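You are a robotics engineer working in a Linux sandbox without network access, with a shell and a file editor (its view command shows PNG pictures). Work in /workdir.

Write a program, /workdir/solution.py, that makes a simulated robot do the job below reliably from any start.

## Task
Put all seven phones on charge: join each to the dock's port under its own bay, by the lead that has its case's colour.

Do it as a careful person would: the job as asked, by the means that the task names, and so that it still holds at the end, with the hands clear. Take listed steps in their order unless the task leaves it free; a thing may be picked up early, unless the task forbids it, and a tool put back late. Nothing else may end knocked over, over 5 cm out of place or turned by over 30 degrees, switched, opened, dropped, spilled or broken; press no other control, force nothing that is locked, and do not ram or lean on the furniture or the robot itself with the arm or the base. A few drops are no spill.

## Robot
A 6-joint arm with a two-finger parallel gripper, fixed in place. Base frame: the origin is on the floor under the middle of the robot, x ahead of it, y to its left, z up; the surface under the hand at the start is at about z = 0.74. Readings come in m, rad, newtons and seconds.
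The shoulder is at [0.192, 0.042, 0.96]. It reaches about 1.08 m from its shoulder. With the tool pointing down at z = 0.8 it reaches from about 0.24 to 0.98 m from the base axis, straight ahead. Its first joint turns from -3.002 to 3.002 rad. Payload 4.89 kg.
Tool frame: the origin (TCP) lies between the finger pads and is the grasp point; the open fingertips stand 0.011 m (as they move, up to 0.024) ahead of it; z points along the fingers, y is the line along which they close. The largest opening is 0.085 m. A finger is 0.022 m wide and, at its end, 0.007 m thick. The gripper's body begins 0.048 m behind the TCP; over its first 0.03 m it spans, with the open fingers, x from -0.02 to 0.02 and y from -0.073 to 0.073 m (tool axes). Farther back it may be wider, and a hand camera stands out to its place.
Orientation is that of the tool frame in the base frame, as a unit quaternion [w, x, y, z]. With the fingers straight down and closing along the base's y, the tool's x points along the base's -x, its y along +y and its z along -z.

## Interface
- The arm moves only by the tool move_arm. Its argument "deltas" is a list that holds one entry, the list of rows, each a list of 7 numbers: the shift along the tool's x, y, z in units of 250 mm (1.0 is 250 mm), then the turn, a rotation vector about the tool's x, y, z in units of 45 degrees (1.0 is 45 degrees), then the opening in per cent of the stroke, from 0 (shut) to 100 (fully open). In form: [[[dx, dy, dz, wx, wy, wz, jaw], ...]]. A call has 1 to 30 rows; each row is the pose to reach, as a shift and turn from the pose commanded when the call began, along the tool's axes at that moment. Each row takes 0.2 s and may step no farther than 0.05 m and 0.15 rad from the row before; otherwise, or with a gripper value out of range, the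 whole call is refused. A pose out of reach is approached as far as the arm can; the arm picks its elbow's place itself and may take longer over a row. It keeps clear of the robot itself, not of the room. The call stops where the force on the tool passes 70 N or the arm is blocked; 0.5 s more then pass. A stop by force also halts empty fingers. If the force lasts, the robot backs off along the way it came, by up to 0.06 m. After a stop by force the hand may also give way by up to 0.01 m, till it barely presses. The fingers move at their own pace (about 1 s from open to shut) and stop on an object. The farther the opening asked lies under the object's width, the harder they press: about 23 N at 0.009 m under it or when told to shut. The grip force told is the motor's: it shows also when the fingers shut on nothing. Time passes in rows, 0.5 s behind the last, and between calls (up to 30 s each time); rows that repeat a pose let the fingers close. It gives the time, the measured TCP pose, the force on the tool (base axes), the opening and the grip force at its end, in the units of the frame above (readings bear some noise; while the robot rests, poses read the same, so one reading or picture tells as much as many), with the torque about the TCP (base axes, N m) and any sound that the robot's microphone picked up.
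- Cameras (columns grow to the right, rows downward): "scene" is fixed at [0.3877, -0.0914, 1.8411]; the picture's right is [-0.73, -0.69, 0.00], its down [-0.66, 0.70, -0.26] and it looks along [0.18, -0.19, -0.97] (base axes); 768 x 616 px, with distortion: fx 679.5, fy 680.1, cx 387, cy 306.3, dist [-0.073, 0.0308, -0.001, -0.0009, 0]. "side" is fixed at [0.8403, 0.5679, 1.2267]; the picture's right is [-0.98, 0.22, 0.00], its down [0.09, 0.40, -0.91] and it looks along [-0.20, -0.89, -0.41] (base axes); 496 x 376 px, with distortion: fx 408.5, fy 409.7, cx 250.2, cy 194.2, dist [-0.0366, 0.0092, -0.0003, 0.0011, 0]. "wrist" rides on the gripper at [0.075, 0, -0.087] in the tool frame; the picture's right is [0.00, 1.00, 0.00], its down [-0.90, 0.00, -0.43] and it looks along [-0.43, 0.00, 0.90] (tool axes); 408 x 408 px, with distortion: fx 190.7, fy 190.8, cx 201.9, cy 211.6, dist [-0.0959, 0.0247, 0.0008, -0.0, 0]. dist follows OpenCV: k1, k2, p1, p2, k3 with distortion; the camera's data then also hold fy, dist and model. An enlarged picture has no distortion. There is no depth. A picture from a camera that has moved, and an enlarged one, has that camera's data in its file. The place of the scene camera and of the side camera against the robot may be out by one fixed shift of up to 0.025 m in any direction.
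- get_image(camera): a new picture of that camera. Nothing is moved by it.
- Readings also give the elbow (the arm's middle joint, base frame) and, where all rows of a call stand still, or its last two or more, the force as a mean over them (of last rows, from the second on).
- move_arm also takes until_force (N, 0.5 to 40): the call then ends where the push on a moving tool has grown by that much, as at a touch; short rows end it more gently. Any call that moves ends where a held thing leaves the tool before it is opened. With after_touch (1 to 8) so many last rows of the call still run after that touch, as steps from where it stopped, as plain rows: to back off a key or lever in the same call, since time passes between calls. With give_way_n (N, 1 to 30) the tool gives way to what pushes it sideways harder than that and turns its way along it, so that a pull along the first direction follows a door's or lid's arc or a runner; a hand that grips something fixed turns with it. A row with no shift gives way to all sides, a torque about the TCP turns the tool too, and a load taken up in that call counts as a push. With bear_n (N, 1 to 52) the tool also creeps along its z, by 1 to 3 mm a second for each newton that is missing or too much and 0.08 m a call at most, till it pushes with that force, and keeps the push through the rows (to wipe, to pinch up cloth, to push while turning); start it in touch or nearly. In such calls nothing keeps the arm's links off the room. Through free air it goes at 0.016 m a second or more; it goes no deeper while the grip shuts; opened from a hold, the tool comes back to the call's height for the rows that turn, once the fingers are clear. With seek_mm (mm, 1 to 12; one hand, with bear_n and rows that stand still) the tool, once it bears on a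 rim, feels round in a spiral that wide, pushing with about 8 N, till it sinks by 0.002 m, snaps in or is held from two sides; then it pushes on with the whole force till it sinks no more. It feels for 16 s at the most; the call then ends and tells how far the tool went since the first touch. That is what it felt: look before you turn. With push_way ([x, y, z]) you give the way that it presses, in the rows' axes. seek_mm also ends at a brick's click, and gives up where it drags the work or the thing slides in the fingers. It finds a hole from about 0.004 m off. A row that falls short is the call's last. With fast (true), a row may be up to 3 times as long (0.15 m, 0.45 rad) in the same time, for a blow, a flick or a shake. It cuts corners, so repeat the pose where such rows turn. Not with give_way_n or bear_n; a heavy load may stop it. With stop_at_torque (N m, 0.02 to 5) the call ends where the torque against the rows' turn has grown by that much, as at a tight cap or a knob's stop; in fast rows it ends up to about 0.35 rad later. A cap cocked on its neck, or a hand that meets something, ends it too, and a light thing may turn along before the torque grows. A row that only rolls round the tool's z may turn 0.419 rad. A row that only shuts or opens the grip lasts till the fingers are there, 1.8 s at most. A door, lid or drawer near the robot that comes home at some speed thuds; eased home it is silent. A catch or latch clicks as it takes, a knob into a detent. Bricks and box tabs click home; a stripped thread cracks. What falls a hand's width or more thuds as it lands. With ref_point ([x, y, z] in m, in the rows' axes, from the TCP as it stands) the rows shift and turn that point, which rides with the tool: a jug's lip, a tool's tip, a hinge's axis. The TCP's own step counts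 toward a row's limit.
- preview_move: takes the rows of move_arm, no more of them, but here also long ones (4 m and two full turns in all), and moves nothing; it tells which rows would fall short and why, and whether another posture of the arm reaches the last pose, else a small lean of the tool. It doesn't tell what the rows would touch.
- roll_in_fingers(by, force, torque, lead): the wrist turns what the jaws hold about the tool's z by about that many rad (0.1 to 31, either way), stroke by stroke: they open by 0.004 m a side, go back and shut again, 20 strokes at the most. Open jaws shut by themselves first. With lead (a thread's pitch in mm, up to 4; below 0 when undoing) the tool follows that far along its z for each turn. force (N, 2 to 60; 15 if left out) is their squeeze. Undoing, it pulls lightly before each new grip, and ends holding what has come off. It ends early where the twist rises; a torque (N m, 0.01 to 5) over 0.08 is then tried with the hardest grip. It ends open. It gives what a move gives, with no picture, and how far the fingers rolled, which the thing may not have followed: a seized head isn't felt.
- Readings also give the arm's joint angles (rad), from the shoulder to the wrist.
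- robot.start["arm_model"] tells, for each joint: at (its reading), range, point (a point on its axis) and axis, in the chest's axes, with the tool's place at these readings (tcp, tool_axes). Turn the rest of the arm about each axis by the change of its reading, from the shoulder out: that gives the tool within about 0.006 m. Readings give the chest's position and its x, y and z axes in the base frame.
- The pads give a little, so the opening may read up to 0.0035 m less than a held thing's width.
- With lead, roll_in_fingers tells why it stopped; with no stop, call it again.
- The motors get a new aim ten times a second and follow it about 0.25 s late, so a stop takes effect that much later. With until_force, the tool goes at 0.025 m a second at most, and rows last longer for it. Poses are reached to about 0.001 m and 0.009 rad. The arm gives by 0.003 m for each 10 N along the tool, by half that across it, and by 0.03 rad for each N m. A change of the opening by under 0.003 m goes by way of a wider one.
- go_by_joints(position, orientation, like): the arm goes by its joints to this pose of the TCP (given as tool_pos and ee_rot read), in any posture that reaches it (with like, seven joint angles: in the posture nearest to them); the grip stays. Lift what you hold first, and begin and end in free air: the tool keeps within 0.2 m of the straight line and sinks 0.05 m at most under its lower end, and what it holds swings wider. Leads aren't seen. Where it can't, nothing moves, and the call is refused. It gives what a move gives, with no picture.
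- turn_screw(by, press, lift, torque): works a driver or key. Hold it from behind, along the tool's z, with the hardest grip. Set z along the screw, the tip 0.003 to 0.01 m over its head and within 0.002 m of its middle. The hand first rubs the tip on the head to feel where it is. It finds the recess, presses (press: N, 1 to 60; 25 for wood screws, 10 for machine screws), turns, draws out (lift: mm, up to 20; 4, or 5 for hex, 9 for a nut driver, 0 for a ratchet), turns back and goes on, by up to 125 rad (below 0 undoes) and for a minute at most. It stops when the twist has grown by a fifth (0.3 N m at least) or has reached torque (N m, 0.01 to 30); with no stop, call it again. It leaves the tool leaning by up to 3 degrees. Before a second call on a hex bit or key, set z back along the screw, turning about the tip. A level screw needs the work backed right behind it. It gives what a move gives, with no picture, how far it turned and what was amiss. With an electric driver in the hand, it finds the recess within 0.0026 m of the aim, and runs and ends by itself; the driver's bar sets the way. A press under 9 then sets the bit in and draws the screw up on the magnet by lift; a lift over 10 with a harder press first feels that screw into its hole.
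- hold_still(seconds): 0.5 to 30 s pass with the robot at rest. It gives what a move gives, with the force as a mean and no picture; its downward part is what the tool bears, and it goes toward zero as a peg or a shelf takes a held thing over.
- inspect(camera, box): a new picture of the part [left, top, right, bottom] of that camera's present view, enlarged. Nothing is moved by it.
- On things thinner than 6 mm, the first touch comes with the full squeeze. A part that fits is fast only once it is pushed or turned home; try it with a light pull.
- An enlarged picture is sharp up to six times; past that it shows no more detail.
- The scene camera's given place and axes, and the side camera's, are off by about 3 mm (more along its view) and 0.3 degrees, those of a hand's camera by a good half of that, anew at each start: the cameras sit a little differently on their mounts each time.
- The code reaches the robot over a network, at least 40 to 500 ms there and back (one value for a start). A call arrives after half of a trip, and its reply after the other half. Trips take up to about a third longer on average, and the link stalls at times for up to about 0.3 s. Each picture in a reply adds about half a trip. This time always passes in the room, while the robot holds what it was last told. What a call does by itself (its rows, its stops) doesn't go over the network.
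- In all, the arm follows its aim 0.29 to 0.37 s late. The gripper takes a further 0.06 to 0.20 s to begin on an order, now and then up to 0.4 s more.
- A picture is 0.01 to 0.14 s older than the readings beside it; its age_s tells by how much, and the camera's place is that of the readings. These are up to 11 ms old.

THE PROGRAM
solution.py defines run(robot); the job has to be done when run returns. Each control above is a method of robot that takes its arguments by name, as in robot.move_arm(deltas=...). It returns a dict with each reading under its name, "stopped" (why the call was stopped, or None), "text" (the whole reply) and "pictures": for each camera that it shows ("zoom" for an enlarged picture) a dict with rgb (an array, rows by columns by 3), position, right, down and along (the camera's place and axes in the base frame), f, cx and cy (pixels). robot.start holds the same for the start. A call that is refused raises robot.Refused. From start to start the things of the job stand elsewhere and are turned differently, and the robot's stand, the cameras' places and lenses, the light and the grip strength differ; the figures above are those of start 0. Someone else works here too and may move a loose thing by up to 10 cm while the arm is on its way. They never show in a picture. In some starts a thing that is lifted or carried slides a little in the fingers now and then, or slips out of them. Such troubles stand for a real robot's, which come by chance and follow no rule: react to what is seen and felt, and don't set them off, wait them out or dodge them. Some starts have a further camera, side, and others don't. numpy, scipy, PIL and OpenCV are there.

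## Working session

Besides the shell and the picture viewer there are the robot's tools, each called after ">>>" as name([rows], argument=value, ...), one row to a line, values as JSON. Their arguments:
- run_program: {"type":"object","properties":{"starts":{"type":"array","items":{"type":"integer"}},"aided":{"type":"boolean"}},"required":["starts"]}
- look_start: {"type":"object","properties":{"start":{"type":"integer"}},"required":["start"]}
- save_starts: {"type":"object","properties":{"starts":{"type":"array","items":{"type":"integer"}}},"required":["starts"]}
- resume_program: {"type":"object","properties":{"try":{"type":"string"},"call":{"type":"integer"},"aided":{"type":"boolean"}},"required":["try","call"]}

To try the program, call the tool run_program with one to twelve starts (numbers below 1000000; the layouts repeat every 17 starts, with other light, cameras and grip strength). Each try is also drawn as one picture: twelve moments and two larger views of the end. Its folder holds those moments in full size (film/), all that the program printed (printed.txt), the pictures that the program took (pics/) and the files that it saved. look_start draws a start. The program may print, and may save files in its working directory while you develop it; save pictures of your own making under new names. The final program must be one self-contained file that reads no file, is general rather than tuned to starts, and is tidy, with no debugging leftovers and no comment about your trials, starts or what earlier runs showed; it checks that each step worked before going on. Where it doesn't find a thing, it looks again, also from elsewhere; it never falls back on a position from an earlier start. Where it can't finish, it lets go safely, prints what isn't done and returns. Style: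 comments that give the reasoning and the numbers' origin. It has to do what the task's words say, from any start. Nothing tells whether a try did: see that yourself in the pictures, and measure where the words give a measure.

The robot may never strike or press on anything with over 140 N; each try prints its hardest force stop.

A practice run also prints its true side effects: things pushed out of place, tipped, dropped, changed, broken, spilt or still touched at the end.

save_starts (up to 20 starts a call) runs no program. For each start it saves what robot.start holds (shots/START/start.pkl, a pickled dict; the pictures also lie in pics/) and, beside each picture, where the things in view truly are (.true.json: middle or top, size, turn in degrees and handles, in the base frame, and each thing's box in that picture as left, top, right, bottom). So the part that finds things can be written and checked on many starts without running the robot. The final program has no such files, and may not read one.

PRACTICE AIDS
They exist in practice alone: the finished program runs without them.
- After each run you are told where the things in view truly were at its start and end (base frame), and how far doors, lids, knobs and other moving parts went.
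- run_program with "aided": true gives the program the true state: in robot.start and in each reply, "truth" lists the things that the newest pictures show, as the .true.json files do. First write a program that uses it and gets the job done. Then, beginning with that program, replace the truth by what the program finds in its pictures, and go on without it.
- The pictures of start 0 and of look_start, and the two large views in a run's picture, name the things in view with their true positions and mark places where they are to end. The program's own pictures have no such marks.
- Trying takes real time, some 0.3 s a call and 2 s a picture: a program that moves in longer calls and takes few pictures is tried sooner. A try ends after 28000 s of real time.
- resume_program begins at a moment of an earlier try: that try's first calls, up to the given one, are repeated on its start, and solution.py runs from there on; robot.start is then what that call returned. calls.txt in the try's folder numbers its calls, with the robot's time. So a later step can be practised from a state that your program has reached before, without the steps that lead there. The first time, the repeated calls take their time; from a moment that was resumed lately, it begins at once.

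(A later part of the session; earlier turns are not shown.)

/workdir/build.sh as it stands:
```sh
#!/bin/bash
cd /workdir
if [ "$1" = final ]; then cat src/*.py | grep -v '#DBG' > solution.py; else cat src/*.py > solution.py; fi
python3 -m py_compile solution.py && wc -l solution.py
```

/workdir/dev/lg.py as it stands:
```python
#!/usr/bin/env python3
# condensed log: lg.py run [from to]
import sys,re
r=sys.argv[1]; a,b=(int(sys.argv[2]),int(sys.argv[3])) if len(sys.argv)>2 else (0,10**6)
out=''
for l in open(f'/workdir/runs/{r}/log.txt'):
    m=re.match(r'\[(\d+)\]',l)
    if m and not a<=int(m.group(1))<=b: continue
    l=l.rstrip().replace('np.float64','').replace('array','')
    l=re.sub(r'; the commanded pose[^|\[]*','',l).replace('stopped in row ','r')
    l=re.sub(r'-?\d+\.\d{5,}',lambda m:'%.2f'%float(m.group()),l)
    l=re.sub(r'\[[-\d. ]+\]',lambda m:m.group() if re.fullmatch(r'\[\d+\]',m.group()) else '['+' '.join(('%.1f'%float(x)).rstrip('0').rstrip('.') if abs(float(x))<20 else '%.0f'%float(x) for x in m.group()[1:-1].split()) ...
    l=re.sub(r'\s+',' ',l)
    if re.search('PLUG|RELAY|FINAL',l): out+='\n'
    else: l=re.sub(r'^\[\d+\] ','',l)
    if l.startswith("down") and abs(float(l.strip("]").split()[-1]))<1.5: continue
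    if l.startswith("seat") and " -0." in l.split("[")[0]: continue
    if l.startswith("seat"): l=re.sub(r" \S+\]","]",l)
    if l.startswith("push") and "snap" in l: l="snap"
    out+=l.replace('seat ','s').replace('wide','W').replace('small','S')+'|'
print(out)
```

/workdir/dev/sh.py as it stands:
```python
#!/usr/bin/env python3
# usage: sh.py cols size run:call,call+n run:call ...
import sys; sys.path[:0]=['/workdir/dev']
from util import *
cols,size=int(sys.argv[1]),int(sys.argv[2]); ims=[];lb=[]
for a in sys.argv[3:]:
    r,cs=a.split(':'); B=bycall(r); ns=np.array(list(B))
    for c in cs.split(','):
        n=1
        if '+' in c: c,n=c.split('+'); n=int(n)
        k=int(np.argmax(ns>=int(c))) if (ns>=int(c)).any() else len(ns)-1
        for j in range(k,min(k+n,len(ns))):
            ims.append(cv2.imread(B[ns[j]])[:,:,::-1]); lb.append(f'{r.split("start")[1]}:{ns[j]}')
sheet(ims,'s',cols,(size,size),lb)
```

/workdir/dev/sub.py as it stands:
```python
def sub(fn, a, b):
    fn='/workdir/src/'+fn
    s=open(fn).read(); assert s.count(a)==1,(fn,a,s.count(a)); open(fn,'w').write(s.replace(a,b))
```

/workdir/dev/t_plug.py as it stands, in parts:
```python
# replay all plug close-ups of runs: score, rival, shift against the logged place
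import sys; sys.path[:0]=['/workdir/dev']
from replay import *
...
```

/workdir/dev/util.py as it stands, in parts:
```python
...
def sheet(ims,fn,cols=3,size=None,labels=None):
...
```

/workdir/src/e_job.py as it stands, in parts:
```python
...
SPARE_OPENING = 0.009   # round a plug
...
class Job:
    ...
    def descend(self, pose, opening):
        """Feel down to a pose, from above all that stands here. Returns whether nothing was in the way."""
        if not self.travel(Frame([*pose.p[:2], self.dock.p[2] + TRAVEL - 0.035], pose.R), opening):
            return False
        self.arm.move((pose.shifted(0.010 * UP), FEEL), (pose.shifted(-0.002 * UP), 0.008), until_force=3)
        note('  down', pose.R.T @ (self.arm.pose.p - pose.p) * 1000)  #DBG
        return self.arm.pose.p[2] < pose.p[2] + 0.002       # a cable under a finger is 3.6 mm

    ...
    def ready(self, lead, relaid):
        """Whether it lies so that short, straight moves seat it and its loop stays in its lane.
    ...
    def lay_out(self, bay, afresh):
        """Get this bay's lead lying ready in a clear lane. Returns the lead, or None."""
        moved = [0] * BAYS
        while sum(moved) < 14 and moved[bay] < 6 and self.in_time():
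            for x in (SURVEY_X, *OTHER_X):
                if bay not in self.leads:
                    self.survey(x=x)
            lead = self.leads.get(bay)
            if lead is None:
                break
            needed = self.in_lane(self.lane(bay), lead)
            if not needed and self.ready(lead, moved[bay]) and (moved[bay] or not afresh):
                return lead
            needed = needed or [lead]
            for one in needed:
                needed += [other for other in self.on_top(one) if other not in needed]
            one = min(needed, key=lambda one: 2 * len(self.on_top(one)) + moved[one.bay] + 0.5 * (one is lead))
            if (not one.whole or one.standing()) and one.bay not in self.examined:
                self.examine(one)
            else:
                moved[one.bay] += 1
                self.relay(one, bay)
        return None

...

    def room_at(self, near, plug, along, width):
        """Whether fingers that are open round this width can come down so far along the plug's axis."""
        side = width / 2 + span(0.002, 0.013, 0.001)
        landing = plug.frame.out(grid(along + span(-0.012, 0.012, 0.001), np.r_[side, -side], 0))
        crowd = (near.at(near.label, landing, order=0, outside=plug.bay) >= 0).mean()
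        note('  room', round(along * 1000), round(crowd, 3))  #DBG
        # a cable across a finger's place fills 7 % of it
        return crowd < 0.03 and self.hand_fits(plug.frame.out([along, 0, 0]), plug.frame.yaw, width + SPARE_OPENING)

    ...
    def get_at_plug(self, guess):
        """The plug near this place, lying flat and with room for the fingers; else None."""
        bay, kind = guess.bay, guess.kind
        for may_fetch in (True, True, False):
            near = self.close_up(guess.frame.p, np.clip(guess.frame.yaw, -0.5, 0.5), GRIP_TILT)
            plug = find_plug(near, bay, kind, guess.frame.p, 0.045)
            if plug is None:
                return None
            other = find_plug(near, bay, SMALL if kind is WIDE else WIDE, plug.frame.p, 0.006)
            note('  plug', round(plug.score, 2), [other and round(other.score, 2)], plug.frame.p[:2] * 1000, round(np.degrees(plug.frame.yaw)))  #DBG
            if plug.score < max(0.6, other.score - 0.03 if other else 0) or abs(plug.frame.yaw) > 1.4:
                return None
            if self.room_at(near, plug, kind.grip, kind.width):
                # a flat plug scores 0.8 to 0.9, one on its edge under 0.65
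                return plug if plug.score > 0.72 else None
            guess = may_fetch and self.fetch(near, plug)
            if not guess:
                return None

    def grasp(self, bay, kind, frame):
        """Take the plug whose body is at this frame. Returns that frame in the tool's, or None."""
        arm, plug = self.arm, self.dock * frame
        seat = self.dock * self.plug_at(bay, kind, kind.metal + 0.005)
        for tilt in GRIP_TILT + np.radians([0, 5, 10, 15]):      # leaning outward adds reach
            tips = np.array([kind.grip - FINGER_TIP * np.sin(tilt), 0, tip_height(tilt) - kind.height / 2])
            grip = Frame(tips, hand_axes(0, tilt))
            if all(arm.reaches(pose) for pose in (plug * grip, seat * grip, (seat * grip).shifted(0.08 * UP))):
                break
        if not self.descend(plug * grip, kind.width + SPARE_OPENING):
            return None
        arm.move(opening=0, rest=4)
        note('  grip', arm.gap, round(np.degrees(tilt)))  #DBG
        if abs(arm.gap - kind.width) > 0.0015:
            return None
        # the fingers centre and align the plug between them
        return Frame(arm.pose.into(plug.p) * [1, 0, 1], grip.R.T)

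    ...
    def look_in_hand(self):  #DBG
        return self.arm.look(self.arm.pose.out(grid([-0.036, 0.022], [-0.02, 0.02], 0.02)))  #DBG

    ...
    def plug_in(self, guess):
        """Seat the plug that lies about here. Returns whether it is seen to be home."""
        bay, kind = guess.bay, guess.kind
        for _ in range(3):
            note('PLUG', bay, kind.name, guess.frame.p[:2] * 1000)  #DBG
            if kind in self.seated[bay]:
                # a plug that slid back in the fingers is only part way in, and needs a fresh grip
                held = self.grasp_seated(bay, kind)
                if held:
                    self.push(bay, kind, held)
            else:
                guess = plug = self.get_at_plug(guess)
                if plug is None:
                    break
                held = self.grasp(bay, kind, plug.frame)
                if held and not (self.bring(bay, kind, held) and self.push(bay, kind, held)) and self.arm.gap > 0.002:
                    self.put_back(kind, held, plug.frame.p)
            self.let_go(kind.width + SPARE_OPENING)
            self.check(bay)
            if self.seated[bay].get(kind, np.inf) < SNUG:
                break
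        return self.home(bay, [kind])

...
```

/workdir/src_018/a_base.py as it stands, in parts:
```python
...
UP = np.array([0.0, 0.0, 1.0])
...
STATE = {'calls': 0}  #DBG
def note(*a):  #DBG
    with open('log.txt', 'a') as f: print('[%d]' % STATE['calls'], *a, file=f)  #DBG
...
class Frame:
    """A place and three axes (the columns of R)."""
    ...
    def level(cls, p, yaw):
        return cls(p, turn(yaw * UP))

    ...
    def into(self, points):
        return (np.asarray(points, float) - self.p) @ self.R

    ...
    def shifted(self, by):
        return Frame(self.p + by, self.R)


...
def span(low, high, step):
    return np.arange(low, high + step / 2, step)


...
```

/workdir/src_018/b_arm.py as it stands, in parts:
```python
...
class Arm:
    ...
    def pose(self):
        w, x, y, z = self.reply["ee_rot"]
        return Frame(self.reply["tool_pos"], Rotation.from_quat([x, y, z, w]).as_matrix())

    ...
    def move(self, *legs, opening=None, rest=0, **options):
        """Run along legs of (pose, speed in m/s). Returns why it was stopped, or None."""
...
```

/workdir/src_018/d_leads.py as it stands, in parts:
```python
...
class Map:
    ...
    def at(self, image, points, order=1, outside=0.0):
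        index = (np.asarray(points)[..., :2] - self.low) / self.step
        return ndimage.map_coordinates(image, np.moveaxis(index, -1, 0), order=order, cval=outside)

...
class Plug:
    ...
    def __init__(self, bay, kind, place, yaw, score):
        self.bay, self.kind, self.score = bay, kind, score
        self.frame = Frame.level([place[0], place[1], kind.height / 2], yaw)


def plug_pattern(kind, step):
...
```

```bash
cd /workdir; for r in 36 2 47 48 39 42 43 44 53; do echo == $r; python3 dev/lg.py 019_start$r | grep -E "fetch|UNPLUG|>|room -?[0-9]+ [0-9.]+\|room" | grep -v "UNPLUG" | ( [ $r = 53 ] && grep -v "PLUG 2" || cat ) | sed -E 's/under \[\] //; s/\|pinch [0-9.]+//; s/room (-?[0-9]+) /r\1:/g; s/\|r(-?[0-9]+):0\./ \1:./g; s/ \[\([0-9.]+\)\]//g; s/\|s[0-9] [WS] [0-9.]+ \[[-0-9.]+\]//g' | cut -c1-300; done
```

```text
== 36
[76] PLUG 0 S [-59 256]|plug 0.92 [-38 264] -8 -6:.005 0:.005 -11:.005 5:.005 -16:.0|fetch 0.0125|plug 0.92 [-40 278] 0 -6:.0|grip 0.0123 5|snap|
[121] PLUG 1 S [-60 169]|plug 0.92 [-45 177] -9 -6:.005 0:.01 -11:.0|fetch 0.0125|plug 0.92 [-40 190] 0 -6:.0|grip 0.0126 5|snap|
[193] PLUG 2 S [-86 97]|plug 0.85 [-63 78] 8 -6:.053 0:.107 -11:.002|fetch 0.0126|plug 0.83 [-41 89] -41 -6:.163 0:.153 -11:.118 5:.11 -16:.115 10:.105 15:.095 -24:.1 -28:.092 -32:.088 -36:.088|
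[256] PLUG 2 S [-87 99]|plug 0.83 [-57 92] 18 -6:.217 0:.19 -11:.128 5:.14 -16:.117 10:.093 15:.077 -24:.07 -28:.09 -32:.09 -36:.09|
[366] PLUG 2 S [-84 105]|plug 0.85 [-58 108] 29 -6:.095 0:.095 -11:.13 5:.032 -16:.18 10:.0|fetch 0.0124|plug 0.87 [-39 102] 0 -6:.088 0:.043 -11:.095 5:.0|fetch 0.0123|plug 0.85 [-40 102] -1 -6:.085|
[427] PLUG 2 W [-130 -36]|plug 0.89 [-133 -34] 53 -4:.24 0:.155 -11:.333 5:.06 -16:.363 10:.0|down [-0.4 -0.1 -2.8]|
[522] PLUG 4 S [-65 -99]|plug 0.91 [-38 -90] -11 -6:.0 0:.0 -11:.0 5:.0 -16:.0|fetch 0.0127|plug 0.91 [-39 -74] -1 -6:.0|grip 0.0123 5|snap|
== 2
[118] PLUG 1 S [-61 162]|plug 0.92 [-37 169] -16 -6:.0 0:.002 -11:.0 5:.018 -16:.0|fetch 0.0126|plug 0.92 [-39 190] -1 -6:.0|grip 0.0123 5|snap|
[224] PLUG 3 S [-59 -16.2]|plug 0.9 [-35 -13.9] -19 -6:.072 0:.118 -11:.03 5:.172 -16:.005|fetch 0.0124|plug 0.91 [-35 14.5] 0 -6:.0|grip 0.0123 5|snap|
[281] PLUG 4 S [-55 -102]|plug 0.92 [-37 -101] -19 -6:.048 0:.095 -11:.017 5:.147 -16:.0|fetch 0.0023|plug 0.92 [-33 -75] -1 -6:.003|grip 0.0122 5|snap|
== 47
[70] PLUG 0 W [-93 235]|plug 0.92 [-93 234] 5 -4:.0|grip 0.0162 5|push [7.3 -0.5 -0.6] [3.8 0.1 -0.4] 0.0162|> r3: it sank and bears again, or is held from two sides| snap | [-6.7 4.6 1.8] []|snap|
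[220] PLUG 3 S [-64 41]|plug 0.88 [-70 44] 23 -6:.173 0:.188 -11:.147 5:.183 -16:.108 10:.167 15:.132 -24:.002|fetch 0.0025|plug 0.9 [-40 13.9] 0 -6:.0|grip 0.0124 5|snap|
== 48
[103] PLUG 1 S [-59 229]|plug 0.82 [-74 225] 25 -6:.145 0:.107 -11:.173 5:.068 -16:.18 10:.03 15:.007|fetch 0.0123|plug 0.9 [-64 216] 20 -6:.17 0:.168 -11:.168 5:.167 -16:.167 10:.168 15:.167 -24:.042 -28:.023|down [-0.5 0.6 -3.1]|plug 0.88 [-65 216] 20 -6:.163|
[263] PLUG 3 S [-59 -9]|plug 0.88 [-40 -1.6] -10 -6:.0 0:.0 -11:.0|fetch 0.0122|plug 0.88 [-41 13.7] 0 -6:.0|grip 0.0121 5|snap|EXAMINE 5 -0.03 165 190|EXAMINE 5 -0.3 165 190|EXAMINE 5 -0.14 381 190|
[338] PLUG 4 S [-54 -53]|plug 0.91 [-52 -48] 17 -6:.03 0:.063 -11:.008|fetch 0.0126|plug 0.91 [-39 -73] 2 -6:.0|grip 0.0124 5|snap|
== 39
== 42
== 43
[66] PLUG 0 S [-60 255]|plug 0.92 [-39 261] -11 -6:.0 0:.0 -11:.0 5:.0 -16:.0|fetch 0.0123|plug 0.92 [-40 277] -1 -6:.0|grip 0.0128 5|snap|
[205] PLUG 3 S [-63 49]|plug 0.79 [-72 46] 23 -6:.185 0:.172 -11:.173 5:.147 -16:.143 10:.108 15:.072 -24:.017|fetch 0.0028|plug 0.88 [-39 13.9] 1 -6:.0|grip 0.0122 5|snap|
[262] PLUG 4 S [-60 -48]|plug 0.91 [-67 -45] 20 -6:.117 0:.145 -11:.078 5:.158 -16:.048 10:.162 15:.153 -24:.0|fetch 0.0028|plug 0.91 [-39 -74] 0 -6:.0|grip 0.0122 5|snap|
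== 44
[76] PLUG 0 S [-61 246]|plug 0.92 [-36 250] -20 -6:.07 0:.113 -11:.028 5:.167 -16:.005|fetch 0.0025|plug 0.92 [-33 278] -1 -6:.0|grip 0.0123 5|snap|
[121] PLUG 1 S [-60 229]|plug 0.75 [-75 227] 24 -6:.087 0:.043 -11:.123 5:.013|fetch 0.0124|plug 0.65 [-50 201] 11 -6:.015|
[214] PLUG 1 S [-58 162]|plug 0.89 [-36 159] -20 -6:.125 0:.173 -11:.077 5:.212 -16:.037 10:.227 15:.26 -24:.0|fetch 0.0025|plug 0.92 [-41 190] 0 -6:.01|grip 0.0122 5|snap|
[325] PLUG 3 S [-60 -26]|plug 0.71 [-30 -36] -31 -6:.1 0:.212 -11:.028 5:.312 -16:.058 10:.372 15:.353 -24:.147 -28:.135 -32:.108 -36:.077|
== 53
[117] PLUG 1 S [-56 145]|plug 0.84 [-39 136] -39 -6:.143 0:.175 -11:.088 5:.215 -16:.077 10:.197 15:.143 -24:.135 -28:.125 -32:.115 -36:.085|
```

```bash
cd /workdir; python3 dev/sh.py 4 320 019_start53:223+2,286+2 019_start19:220+3,292+1
```

```text
(no output)
```

View /workdir/v/s.png

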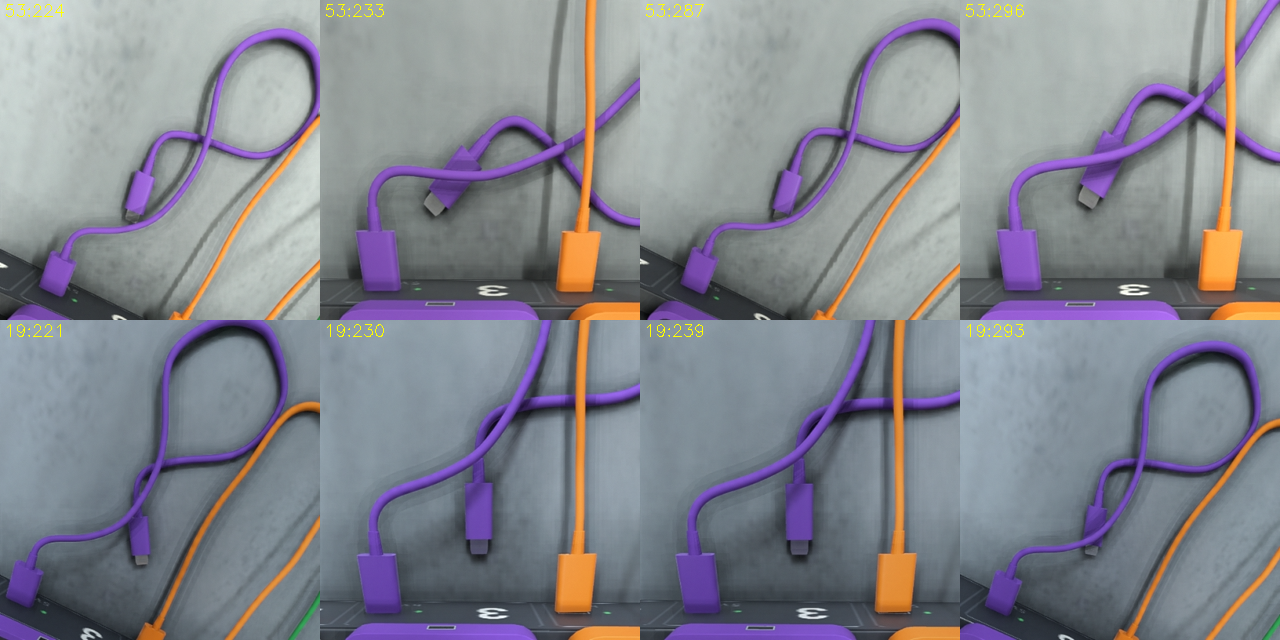

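```bash
cd /workdir; cat > /tmp/p.py <<'EOF'
import sys; sys.path[:0]=['/workdir/dev']
from sub import sub
sub('e_job.py','''    def room_at(self, near, plug, along, width):
        """Whether fingers that are open round this width can come down so far along the plug's axis."""
''','''    def room_at(self, near, plug, along, width, apart_from=None):
        """Whether fingers that are open round this width can come down so far along the plug's axis."""
''')
sub('e_job.py','''        crowd = (near.at(near.label, landing, order=0, outside=plug.bay) >= 0).mean()
        note('  room', round(along * 1000), round(crowd, 3))  #DBG
''','''        labels = near.at(near.label, landing, order=0, outside=plug.bay)
        crowd = ((labels >= 0) & (labels != apart_from)).mean()
        if apart_from is None: note('  room', round(along * 1000), round(crowd, 3))  #DBG
''')
sub('e_job.py','''            if self.room_at(near, plug, kind.grip, kind.width):
                # a flat plug scores 0.8 to 0.9, one on its edge under 0.65
                return plug if plug.score > 0.72 else None
''','''            if self.room_at(near, plug, kind.grip, kind.width, apart_from=bay):
                # Its own cable may hang over it; the fingers then land clear of that and push it aside.
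                for plug.landing in sorted(span(-0.032, 0.044, 0.004), key=abs):
                    if self.room_at(near, plug, kind.grip + plug.landing, kind.width):
                        # a flat plug scores 0.8 to 0.9, one on its edge under 0.65
                        return plug if plug.score > 0.72 else None
''')
sub('d_leads.py','''        self.frame = Frame.level([place[0], place[1], kind.height / 2], yaw)
''','''        self.frame = Frame.level([place[0], place[1], kind.height / 2], yaw)
        self.landing = 0.0      # how far ahead of their grip the fingers find room to come down
''')
sub('e_job.py','def grasp(self, bay, kind, frame):','def grasp(self, bay, kind, frame, landing=0.0):')
sub('e_job.py','''        if not self.descend(plug * grip, kind.width + SPARE_OPENING):
            return None
''','''        if not self.descend((plug * grip).shifted(landing * plug.R[:, 0]), kind.width + SPARE_OPENING):
            return None
        if abs(landing) > 0.001:
            arm.move((arm.aim.shifted(0.002 * UP), 0.01))
            arm.move(((plug * grip).shifted(0.001 * UP), 0.01), until_force=3)
            note('  slid', round(landing * 1000), plug.into(arm.pose.p) * 1000 - grip.p * 1000)  #DBG
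            self.look_in_hand()  #DBG
''')
sub('e_job.py','held = self.grasp(bay, kind, plug.frame)','held = self.grasp(bay, kind, plug.frame, plug.landing)')
sub('e_job.py','''            if not needed and self.ready(lead, moved[bay]) and (moved[bay] or not afresh):
                return lead
''','''            if not needed and self.ready(lead, moved[bay]) and (moved[bay] or not afresh):
                # a wavy lead reaches out of its lane; a finger and half a plug take 28 mm
                needed = [other for other in self.leads.values()
                          if other is not lead and cdist(lead.path[:25], other.path).min() < 0.028]
                if not needed:
                    return lead
''')
EOF
python3 /tmp/p.py; cat > src/z_stress.py <<'EOF'
def stress(job):  #DBG
    STATE['upto'] = 2  #DBG
EOF
./build.sh
```

```text
1451 solution.py
```

>>> run_program(starts=[53,19,36,2,70,87,104,121])

```text
start 53: the program ran to its end; ended at 583 s after 195 calls; force stops 0; side effects: none; picture: runs/020_start53/film.png
truly, at the start (base frame, m): green charging lead middle [0.611, -0.112, 0.742]; green wide plug middle [0.632, -0.213, 0.744], turned -156.0 degrees; green small plug middle [0.672, -0.195, 0.743], turned -156.0 degrees; orange charging lead middle [0.77, -0.077, 0.742]; orange wide plug middle [0.865, -0.117, 0.744], turned -101.0 degrees; orange small plug middle [0.873, -0.074, 0.743], turned -101.0 degrees; purple charging lead middle [0.679, -0.166, 0.742]; purple wide plug middle [0.71, -0.261, 0.744], turned -105.0 degrees; purple small plug middle [0.721, -0.218, 0.743], turned -105.0 degrees; white charging lead middle [0.473, -0.289, 0.742]; white wide plug middle [0.564, -0.338, 0.744], turned -106.0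 degrees; white small plug middle [0.576, -0.295, 0.743], turned -106.0 degrees; red charging lead middle [0.604, -0.248, 0.742]; red wide plug middle [0.63, -0.348, 0.744], turned -153.0 degrees; red small plug middle [0.669, -0.328, 0.743], turned -153.0 degrees; blue charging lead middle [0.374, -0.623, 0.742]
truly, at the end (base frame, m): green charging lead middle [0.807, -0.095, 0.764]; green wide plug middle [0.862, -0.178, 0.764], turned -135.0 degrees; green small plug middle [0.883, -0.155, 0.799], turned -135.0 degrees; orange charging lead middle [0.745, -0.155, 0.764]; orange wide plug middle [0.8, -0.24, 0.764], turned -135.0 degrees; orange small plug middle [0.82, -0.217, 0.799], turned -135.0 degrees; purple charging lead middle [0.748, -0.23, 0.776]; purple wide plug middle [0.738, -0.302, 0.765], turned -135.0 degrees; purple small plug middle [0.758, -0.28, 0.799], turned -135.0 degrees; white charging lead middle [0.473, -0.289, 0.742]; white wide plug middle [0.564, -0.338, 0.744], turned -106.0 degrees; white small plug middle [0.576, -0.295, 0.743], turned -106.0 degrees; red charging lead middle [0.19, -0.643, 0.742]; red wide plug middle [0.238, -0.736, 0.744], turned -132.0 degrees; red small plug middle [0.287, -0.688, 0.743], turned -136.0 degrees; blue charging lead middle [0.374, -0.623, 0.742]
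Not done: dbg
1160 40 {'calls': 195, 'upto': 2}

start 19: the program ran to its end; ended at 692 s after 225 calls; force stops 0; side effects: none; picture: runs/020_start19/film.png
truly, at the start (base frame, m): green charging lead middle [0.611, -0.112, 0.742]; green wide plug middle [0.632, -0.213, 0.744], turned -156.0 degrees; green small plug middle [0.672, -0.195, 0.743], turned -156.0 degrees; orange charging lead middle [0.77, -0.077, 0.742]; orange wide plug middle [0.865, -0.117, 0.744], turned -101.0 degrees; orange small plug middle [0.873, -0.074, 0.743], turned -101.0 degrees; purple charging lead middle [0.679, -0.166, 0.742]; purple wide plug middle [0.71, -0.261, 0.744], turned -105.0 degrees; purple small plug middle [0.721, -0.218, 0.743], turned -105.0 degrees; white charging lead middle [0.473, -0.289, 0.742]; white wide plug middle [0.564, -0.338, 0.744], turned -106.0 degrees; white small plug middle [0.576, -0.295, 0.743], turned -106.0 degrees; red charging lead middle [0.604, -0.248, 0.742]; red wide plug middle [0.63, -0.348, 0.744], turned -153.0 degrees; red small plug middle [0.669, -0.328, 0.743], turned -153.0 degrees; blue charging lead middle [0.374, -0.623, 0.742]
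truly, at the end (base frame, m): green charging lead middle [0.807, -0.095, 0.764]; green wide plug middle [0.862, -0.178, 0.764], turned -135.0 degrees; green small plug middle [0.883, -0.155, 0.799], turned -135.0 degrees; orange charging lead middle [0.746, -0.155, 0.764]; orange wide plug middle [0.8, -0.24, 0.764], turned -135.0 degrees; orange small plug middle [0.82, -0.217, 0.799], turned -135.0 degrees; purple charging lead middle [0.738, -0.204, 0.779]; purple wide plug middle [0.738, -0.302, 0.764], turned -135.0 degrees; purple small plug middle [0.757, -0.28, 0.799], turned -135.0 degrees; white charging lead middle [0.473, -0.289, 0.742]; white wide plug middle [0.564, -0.338, 0.744], turned -106.0 degrees; white small plug middle [0.576, -0.295, 0.743], turned -107.0 degrees; red charging lead middle [0.192, -0.641, 0.742]; red wide plug middle [0.246, -0.732, 0.744], turned -129.0 degrees; red small plug middle [0.288, -0.684, 0.743], turned -135.0 degrees; blue charging lead middle [0.374, -0.623, 0.742]
Not done: dbg
1332 43 {'calls': 225, 'upto': 2}

start 36: the program ran to its end; ended at 519 s after 192 calls; force stops 0; side effects: none; picture: runs/020_start36/film.png
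truly, at the start (base frame, m): green charging lead middle [0.611, -0.112, 0.742]; green wide plug middle [0.632, -0.213, 0.744], turned -156.0 degrees; green small plug middle [0.672, -0.195, 0.743], turned -156.0 degrees; orange charging lead middle [0.77, -0.076, 0.742]; orange wide plug middle [0.865, -0.117, 0.744], turned -101.0 degrees; orange small plug middle [0.873, -0.073, 0.743], turned -101.0 degrees; purple charging lead middle [0.679, -0.166, 0.742]; purple wide plug middle [0.71, -0.261, 0.744], turned -105.0 degrees; purple small plug middle [0.721, -0.218, 0.743], turned -105.0 degrees; white charging lead middle [0.473, -0.288, 0.742]; white wide plug middle [0.564, -0.337, 0.744], turned -106.0 degrees; white small plug middle [0.576, -0.295, 0.743], turned -106.0 degrees; red charging lead middle [0.604, -0.248, 0.742]; red wide plug middle [0.63, -0.348, 0.744], turned -153.0 degrees; red small plug middle [0.669, -0.328, 0.743], turned -153.0 degrees; blue charging lead middle [0.374, -0.623, 0.742]
truly, at the end (base frame, m): green charging lead middle [0.807, -0.094, 0.764]; green wide plug middle [0.862, -0.177, 0.764], turned -135.0 degrees; green small plug middle [0.883, -0.155, 0.799], turned -135.0 degrees; orange charging lead middle [0.75, -0.151, 0.765]; orange wide plug middle [0.8, -0.24, 0.764], turned -135.0 degrees; orange small plug middle [0.82, -0.217, 0.799], turned -135.0 degrees; purple charging lead middle [0.738, -0.213, 0.769]; purple wide plug middle [0.738, -0.302, 0.764], turned -135.0 degrees; purple small plug middle [0.758, -0.28, 0.799], turned -135.0 degrees; white charging lead middle [0.473, -0.288, 0.742]; white wide plug middle [0.564, -0.337, 0.744], turned -106.0 degrees; white small plug middle [0.575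, -0.295, 0.743], turned -105.0 degrees; red charging lead middle [0.19, -0.641, 0.742]; red wide plug middle [0.239, -0.736, 0.744], turned -132.0 degrees; red small plug middle [0.287, -0.683, 0.743], turned -136.0 degrees; blue charging lead middle [0.374, -0.623, 0.742]
Not done: dbg
1049 41 {'calls': 192, 'upto': 2}

start 2: the program ran to its end; ended at 536 s after 196 calls; force stops 0; side effects: none; picture: runs/020_start2/film.png
truly, at the start (base frame, m): green charging lead middle [0.611, -0.112, 0.742]; green wide plug middle [0.632, -0.213, 0.744], turned -156.0 degrees; green small plug middle [0.672, -0.195, 0.743], turned -156.0 degrees; orange charging lead middle [0.77, -0.077, 0.742]; orange wide plug middle [0.865, -0.117, 0.744], turned -101.0 degrees; orange small plug middle [0.873, -0.074, 0.743], turned -101.0 degrees; purple charging lead middle [0.679, -0.166, 0.742]; purple wide plug middle [0.71, -0.261, 0.744], turned -105.0 degrees; purple small plug middle [0.721, -0.218, 0.743], turned -105.0 degrees; white charging lead middle [0.473, -0.289, 0.742]; white wide plug middle [0.564, -0.338, 0.744], turned -106.0 degrees; white small plug middle [0.576, -0.295, 0.743], turned -106.0 degrees; red charging lead middle [0.604, -0.248, 0.742]; red wide plug middle [0.63, -0.348, 0.744], turned -153.0 degrees; red small plug middle [0.669, -0.328, 0.743], turned -153.0 degrees; blue charging lead middle [0.374, -0.623, 0.742]
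truly, at the end (base frame, m): green charging lead middle [0.806, -0.095, 0.764]; green wide plug middle [0.862, -0.178, 0.764], turned -135.0 degrees; green small plug middle [0.882, -0.155, 0.799], turned -135.0 degrees; orange charging lead middle [0.747, -0.153, 0.768]; orange wide plug middle [0.8, -0.24, 0.764], turned -135.0 degrees; orange small plug middle [0.82, -0.218, 0.799], turned -135.0 degrees; purple charging lead middle [0.743, -0.213, 0.767]; purple wide plug middle [0.738, -0.302, 0.764], turned -135.0 degrees; purple small plug middle [0.758, -0.28, 0.799], turned -135.0 degrees; white charging lead middle [0.473, -0.289, 0.742]; white wide plug middle [0.564, -0.338, 0.744], turned -106.0 degrees; white small plug middle [0.576, -0.295, 0.743], turned -106.0 degrees; red charging lead middle [0.192, -0.643, 0.742]; red wide plug middle [0.24, -0.736, 0.744], turned -132.0 degrees; red small plug middle [0.286, -0.691, 0.743], turned -137.0 degrees; blue charging lead middle [0.374, -0.623, 0.742]
Not done: dbg
1054 40 {'calls': 196, 'upto': 2}

start 70: the program ran to its end; ended at 545 s after 193 calls; force stops 0; side effects: none; picture: runs/020_start70/film.png
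truly, at the start (base frame, m): green charging lead middle [0.611, -0.112, 0.742]; green wide plug middle [0.632, -0.213, 0.744], turned -156.0 degrees; green small plug middle [0.672, -0.195, 0.743], turned -156.0 degrees; orange charging lead middle [0.77, -0.076, 0.742]; orange wide plug middle [0.865, -0.117, 0.744], turned -101.0 degrees; orange small plug middle [0.873, -0.073, 0.743], turned -101.0 degrees; purple charging lead middle [0.679, -0.166, 0.742]; purple wide plug middle [0.71, -0.261, 0.744], turned -105.0 degrees; purple small plug middle [0.721, -0.218, 0.743], turned -105.0 degrees; white charging lead middle [0.473, -0.288, 0.742]; white wide plug middle [0.564, -0.337, 0.744], turned -106.0 degrees; white small plug middle [0.576, -0.295, 0.743], turned -106.0 degrees; red charging lead middle [0.604, -0.248, 0.742]; red wide plug middle [0.63, -0.348, 0.744], turned -153.0 degrees; red small plug middle [0.669, -0.328, 0.743], turned -153.0 degrees; blue charging lead middle [0.374, -0.623, 0.742]
truly, at the end (base frame, m): green charging lead middle [0.806, -0.095, 0.764]; green wide plug middle [0.863, -0.177, 0.764], turned -135.0 degrees; green small plug middle [0.883, -0.155, 0.799], turned -135.0 degrees; orange charging lead middle [0.748, -0.153, 0.767]; orange wide plug middle [0.8, -0.24, 0.764], turned -135.0 degrees; orange small plug middle [0.82, -0.217, 0.799], turned -135.0 degrees; purple charging lead middle [0.743, -0.214, 0.766]; purple wide plug middle [0.738, -0.302, 0.764], turned -135.0 degrees; purple small plug middle [0.758, -0.28, 0.799], turned -135.0 degrees; white charging lead middle [0.473, -0.288, 0.742]; white wide plug middle [0.564, -0.337, 0.744], turned -106.0 degrees; white small plug middle [0.576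, -0.295, 0.743], turned -106.0 degrees; red charging lead middle [0.191, -0.64, 0.742]; red wide plug middle [0.24, -0.736, 0.744], turned -132.0 degrees; red small plug middle [0.289, -0.681, 0.743], turned -136.0 degrees; blue charging lead middle [0.374, -0.623, 0.742]
Not done: dbg
1115 41 {'calls': 193, 'upto': 2}

start 87: the program ran to its end; ended at 520 s after 192 calls; force stops 0; side effects: none; picture: runs/020_start87/film.png
truly, at the start (base frame, m): green charging lead middle [0.611, -0.112, 0.742]; green wide plug middle [0.632, -0.213, 0.744], turned -156.0 degrees; green small plug middle [0.672, -0.195, 0.743], turned -156.0 degrees; orange charging lead middle [0.77, -0.077, 0.742]; orange wide plug middle [0.865, -0.117, 0.744], turned -101.0 degrees; orange small plug middle [0.873, -0.074, 0.743], turned -101.0 degrees; purple charging lead middle [0.679, -0.166, 0.742]; purple wide plug middle [0.71, -0.261, 0.744], turned -105.0 degrees; purple small plug middle [0.721, -0.218, 0.743], turned -105.0 degrees; white charging lead middle [0.473, -0.289, 0.742]; white wide plug middle [0.564, -0.338, 0.744], turned -106.0 degrees; white small plug middle [0.576, -0.295, 0.743], turned -106.0 degrees; red charging lead middle [0.604, -0.248, 0.742]; red wide plug middle [0.63, -0.348, 0.744], turned -153.0 degrees; red small plug middle [0.669, -0.328, 0.743], turned -153.0 degrees; blue charging lead middle [0.374, -0.623, 0.742]
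truly, at the end (base frame, m): green charging lead middle [0.807, -0.094, 0.764]; green wide plug middle [0.862, -0.178, 0.764], turned -135.0 degrees; green small plug middle [0.883, -0.155, 0.799], turned -135.0 degrees; orange charging lead middle [0.747, -0.153, 0.768]; orange wide plug middle [0.8, -0.24, 0.764], turned -135.0 degrees; orange small plug middle [0.82, -0.217, 0.799], turned -135.0 degrees; purple charging lead middle [0.741, -0.212, 0.766]; purple wide plug middle [0.738, -0.302, 0.764], turned -135.0 degrees; purple small plug middle [0.758, -0.28, 0.799], turned -135.0 degrees; white charging lead middle [0.473, -0.289, 0.742]; white wide plug middle [0.564, -0.338, 0.744], turned -106.0 degrees; white small plug middle [0.576, -0.295, 0.743], turned -106.0 degrees; red charging lead middle [0.185, -0.644, 0.742]; red wide plug middle [0.209, -0.756, 0.744], turned -147.0 degrees; red small plug middle [0.287, -0.687, 0.743], turned -136.0 degrees; blue charging lead middle [0.374, -0.623, 0.742]
Not done: dbg
1072 40 {'calls': 192, 'upto': 2}

start 104: the program ran to its end; ended at 595 s after 198 calls; force stops 0; side effects: none; picture: runs/020_start104/film.png
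truly, at the start (base frame, m): green charging lead middle [0.611, -0.112, 0.742]; green wide plug middle [0.632, -0.213, 0.744], turned -156.0 degrees; green small plug middle [0.672, -0.195, 0.743], turned -156.0 degrees; orange charging lead middle [0.77, -0.077, 0.742]; orange wide plug middle [0.865, -0.117, 0.744], turned -101.0 degrees; orange small plug middle [0.873, -0.074, 0.743], turned -101.0 degrees; purple charging lead middle [0.679, -0.166, 0.742]; purple wide plug middle [0.71, -0.261, 0.744], turned -105.0 degrees; purple small plug middle [0.721, -0.218, 0.743], turned -105.0 degrees; white charging lead middle [0.473, -0.289, 0.742]; white wide plug middle [0.564, -0.338, 0.744], turned -106.0 degrees; white small plug middle [0.576, -0.295, 0.743], turned -106.0 degrees; red charging lead middle [0.604, -0.248, 0.742]; red wide plug middle [0.63, -0.348, 0.744], turned -153.0 degrees; red small plug middle [0.669, -0.328, 0.743], turned -153.0 degrees; blue charging lead middle [0.374, -0.623, 0.742]
truly, at the end (base frame, m): green charging lead middle [0.806, -0.095, 0.764]; green wide plug middle [0.862, -0.178, 0.764], turned -135.0 degrees; green small plug middle [0.883, -0.155, 0.799], turned -135.0 degrees; orange charging lead middle [0.746, -0.155, 0.764]; orange wide plug middle [0.8, -0.24, 0.764], turned -135.0 degrees; orange small plug middle [0.821, -0.217, 0.799], turned -135.0 degrees; purple charging lead middle [0.744, -0.206, 0.771]; purple wide plug middle [0.738, -0.302, 0.764], turned -135.0 degrees; purple small plug middle [0.758, -0.28, 0.799], turned -135.0 degrees; white charging lead middle [0.473, -0.289, 0.742]; white wide plug middle [0.564, -0.338, 0.744], turned -106.0 degrees; white small plug middle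 [0.576, -0.295, 0.743], turned -106.0 degrees; red charging lead middle [0.191, -0.642, 0.742]; red wide plug middle [0.239, -0.735, 0.744], turned -132.0 degrees; red small plug middle [0.285, -0.692, 0.743], turned -138.0 degrees; blue charging lead middle [0.374, -0.623, 0.742]
Not done: dbg
1146 40 {'calls': 198, 'upto': 2}

start 121: the program ran to its end; ended at 537 s after 197 calls; force stops 0; side effects: none; picture: runs/020_start121/film.png
truly, at the start (base frame, m): green charging lead middle [0.611, -0.112, 0.742]; green wide plug middle [0.632, -0.213, 0.744], turned -156.0 degrees; green small plug middle [0.672, -0.195, 0.743], turned -156.0 degrees; orange charging lead middle [0.77, -0.077, 0.742]; orange wide plug middle [0.865, -0.117, 0.744], turned -101.0 degrees; orange small plug middle [0.873, -0.074, 0.743], turned -101.0 degrees; purple charging lead middle [0.679, -0.166, 0.742]; purple wide plug middle [0.71, -0.261, 0.744], turned -105.0 degrees; purple small plug middle [0.721, -0.218, 0.743], turned -105.0 degrees; white charging lead middle [0.473, -0.289, 0.742]; white wide plug middle [0.564, -0.338, 0.744], turned -106.0 degrees; white small plug middle [0.576, -0.295, 0.743], turned -106.0 degrees; red charging lead middle [0.604, -0.248, 0.742]; red wide plug middle [0.63, -0.348, 0.744], turned -153.0 degrees; red small plug middle [0.669, -0.328, 0.743], turned -153.0 degrees; blue charging lead middle [0.374, -0.623, 0.742]
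truly, at the end (base frame, m): green charging lead middle [0.807, -0.094, 0.765]; green wide plug middle [0.862, -0.178, 0.764], turned -135.0 degrees; green small plug middle [0.883, -0.155, 0.799], turned -135.0 degrees; orange charging lead middle [0.746, -0.155, 0.764]; orange wide plug middle [0.8, -0.24, 0.764], turned -135.0 degrees; orange small plug middle [0.821, -0.217, 0.799], turned -135.0 degrees; purple charging lead middle [0.741, -0.205, 0.77]; purple wide plug middle [0.738, -0.302, 0.764], turned -135.0 degrees; purple small plug middle [0.758, -0.28, 0.799], turned -135.0 degrees; white charging lead middle [0.473, -0.289, 0.742]; white wide plug middle [0.564, -0.338, 0.744], turned -106.0 degrees; white small plug middle [0.576, -0.295, 0.743], turned -106.0 degrees; red charging lead middle [0.192, -0.642, 0.742]; red wide plug middle [0.24, -0.735, 0.744], turned -131.0 degrees; red small plug middle [0.287, -0.69, 0.743], turned -137.0 degrees; blue charging lead middle [0.374, -0.623, 0.742]
Not done: dbg
1057 40 {'calls': 197, 'upto': 2}
```

```bash
cd /workdir; cat > dev/cl.sh <<'EOF'
#!/bin/bash
# compact log: cl.sh run pattern
python3 /workdir/dev/lg.py $1 | grep -E "$2" | sed -E 's/under \[\] //; s/\|pinch [0-9.]+//; s/\|room (-?[0-9]+) 0\./ \1:./g; s/ \[\([0-9.]+\)\]//g; s/\|s[0-9] [WS] [0-9.]+ \[[-0-9.]+\]//g; s/( -?[0-9]+:\.[0-9]+){4,}( -?[0-9]+:\.[0-9]+)/ ...\2/g' | cut -c1-${3:-260}
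EOF
chmod +x dev/cl.sh; for r in 53 19 36 2 70 87 104 121; do echo == $r; dev/cl.sh 020_start$r "PLUG 2 S|UNPLUG|>"; done
python3 - <<'EOF'
import sys,glob,cv2; sys.path[:0]=['/workdir/dev']
from util import *
ims=[];lb=[]
for s in (53,19,36,2,70,87,104,121):
    f=sorted(glob.glob(f'/workdir/runs/020_start{s}/pics/*zoom*.png'))[-1]
    ims.append(cv2.imread(f)[:,:,::-1]); lb.append(str(s))
sheet(ims,'s',4,(300,300),lb)
EOF
```

```text
== 53
[180] PLUG 2 S [-89 85]|plug 0.86 [-77 86] 8 ... -18:.02|slid -12 [0.9 0.8 0.4]|grip 0.0126 5|snap|
== 19
[180] PLUG 2 S [-90 92]|plug 0.82 [-72 102] 19 ... 22:.02|slid 28 [0.5 0.8 0.3]|grip 0.0122 5|> r12: the held thing left the tool| | [-1 -0.2 -0.6] []|
[193] PLUG 2 S [-72 102]|plug 0.91 [-47 102] 7 -6:.042 -10:.085 -1:.005|slid 4 [0.8 0.5 1.2]|grip 0.0135 5|push [0.4 0 -0.3] [-2 -0.1 -0.2] 0.0128|push [4.8 0 -4] [-8.2 0.1 0.9] 0.0128|
[211] PLUG 2 S [-47 102]|plug 0.92 [-44 103] 9 -6:.002|grip 0.0127 5|push [0.9 0.2 -0.2] [-2.5 -0.6 -0.5] 0.0127|> r3: it sank and bears again, or is held from two sides| snap | [-5.5 6.3 1] []|snap|
== 36
[180] PLUG 2 S [-92 82]|plug 0.92 [-79 78] -1 -6:.0|grip 0.0124 5|snap|
== 2
[106] PLUG 1 W [-97 96]|plug 0.92 [-97 97] 1 -4:.0|grip 0.016 5|push [6.9 0.5 -0.7] [2.5 -0.4 -0.5] 0.016|> r3: it sank and bears again, or is held from two sides| snap | [-6.5 5.5 1.7] []|snap|
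[184] PLUG 2 S [-85 79]|plug 0.92 [-85 67] -34 -6:.0|grip 0.0125 5|snap|
== 70
[181] PLUG 2 S [-95 78]|plug 0.91 [-96 62] -38 -6:.0|grip 0.0122 5|snap|
== 87
[180] PLUG 2 S [-84 81]|plug 0.91 [-87 63] -31 -6:.0|grip 0.0126 5|snap|
== 104
[69] PLUG 0 W [-94 197]|plug 0.92 [-94 196] 5 -4:.0|grip 0.0159 5|push [4.9 -0.1 -0.7] [-0.8 -0 -2.8] 0.0159|> r3: it sank and bears again, or is held from two sides| snap | [-6.7 4.2 -1.1] []|snap|
[183] PLUG 2 S [-90 94]|plug 0.82 [-68 101] 19 ... 22:.0|slid 28 [0 -1.3 0.8]|grip 0.0125 5|snap|
== 121
[69] PLUG 0 W [-96 194]|plug 0.92 [-94 193] 3 -4:.0|grip 0.016 5|push [6.7 -0.5 -0.8] [4.5 0.6 -3.2] 0.016|> r3: it sank and bears again, or is held from two sides| snap | [-7.5 4.5 0.1] []|snap|
[182] PLUG 2 S [-90 89]|plug 0.85 [-75 91] 11 ... 35:.028|slid 40 [0 0.4 0.2]|grip 0.0123 5|snap|
```

View /workdir/v/s.png

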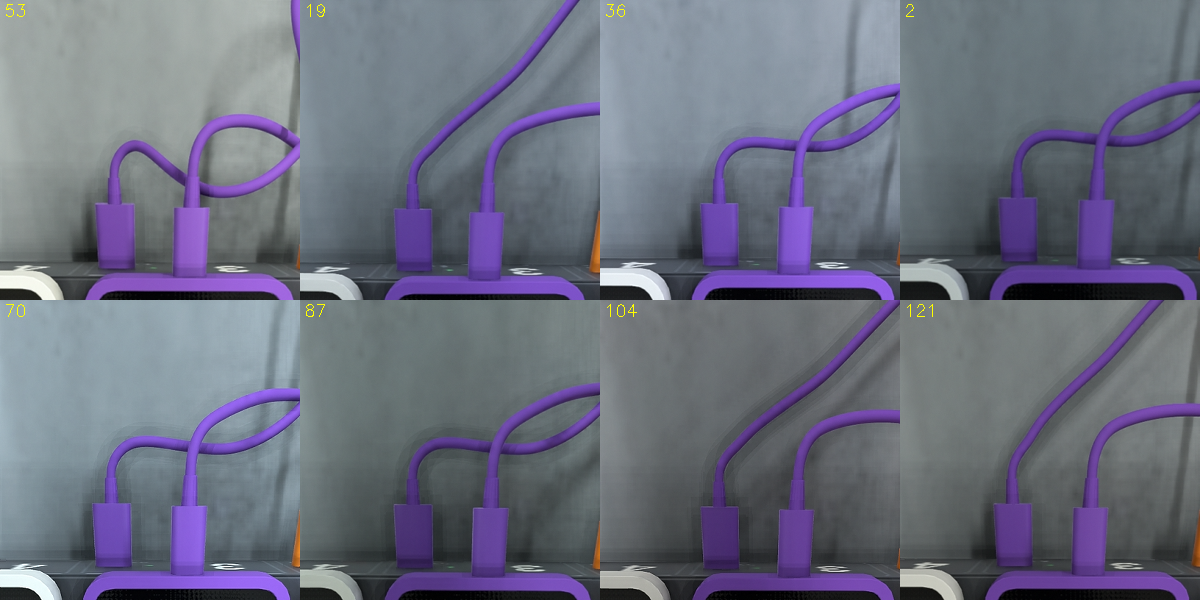

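```bash
cd /workdir; for d in runs/01[4-9]_* runs/020_*; do [ -f $d/log.txt ] && python3 dev/lg.py $(basename $d) | grep "left the tool" | sed -E "s/^\[([0-9]+)\] ([A-Z]+ [0-9] [WSf]).*(r[0-9]+: the held).*/$(basename $d) \1 \2 \3/" | cut -c1-100; done; ls -d runs/01[4-9]_* runs/020_* | wc -l; cat runs/020_start19/calls.txt | sed -n 186,196p | cut -c1-200
```

```text
017_start36 234 PLUG 2 S r13: the held
020_start19 180 PLUG 2 S r12: the held
62
186 570.3 s move_arm
187 570.8 s inspect
188 573.4 s move_arm
189 576.8 s move_arm
190 578.9 s move_arm
191 580.5 s move_arm
192 582.7 s move_arm
193 583.1 s inspect
194 585.9 s move_arm
195 586.4 s inspect
196 589.0 s move_arm
```

```bash
cd /workdir; cat > /tmp/z.py <<'EOF'
def stress(job):
    rng = np.random.default_rng(int(np.asarray(job.arm.robot.start['pictures']['wrist']['rgb']).sum()))
    arm = job.arm; send = arm._send; left = [3]
    def _send(path, options):
        high = [k for k, f in enumerate(path) if f.p[2] > 0.74 + (0.08 if arm.gap < 0.005 else 0.04)]
        if arm.opening == 0 and arm.gap > 0.001 and len(path) > 8 and high and not options and left[0] and rng.random() < (0.13 if arm.gap < 0.005 else 0.04):
            left[0] -= 1
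            k = rng.choice(high)
            send(path[:k + 1], options)
            note('    > DROP', job.dock.into(arm.pose.p) * 1000)
            arm.opening = arm.gap + 0.008; send([arm.aim] * 3, {})
            arm.opening = 0; send([arm.aim] * 3, {})
            return 'the held thing left the tool'
        return send(path, options)
    arm._send = _send
EOF
sed 's/$/  #DBG/' /tmp/z.py > src/z_stress.py; ./build.sh
```

```text
1464 solution.py
```

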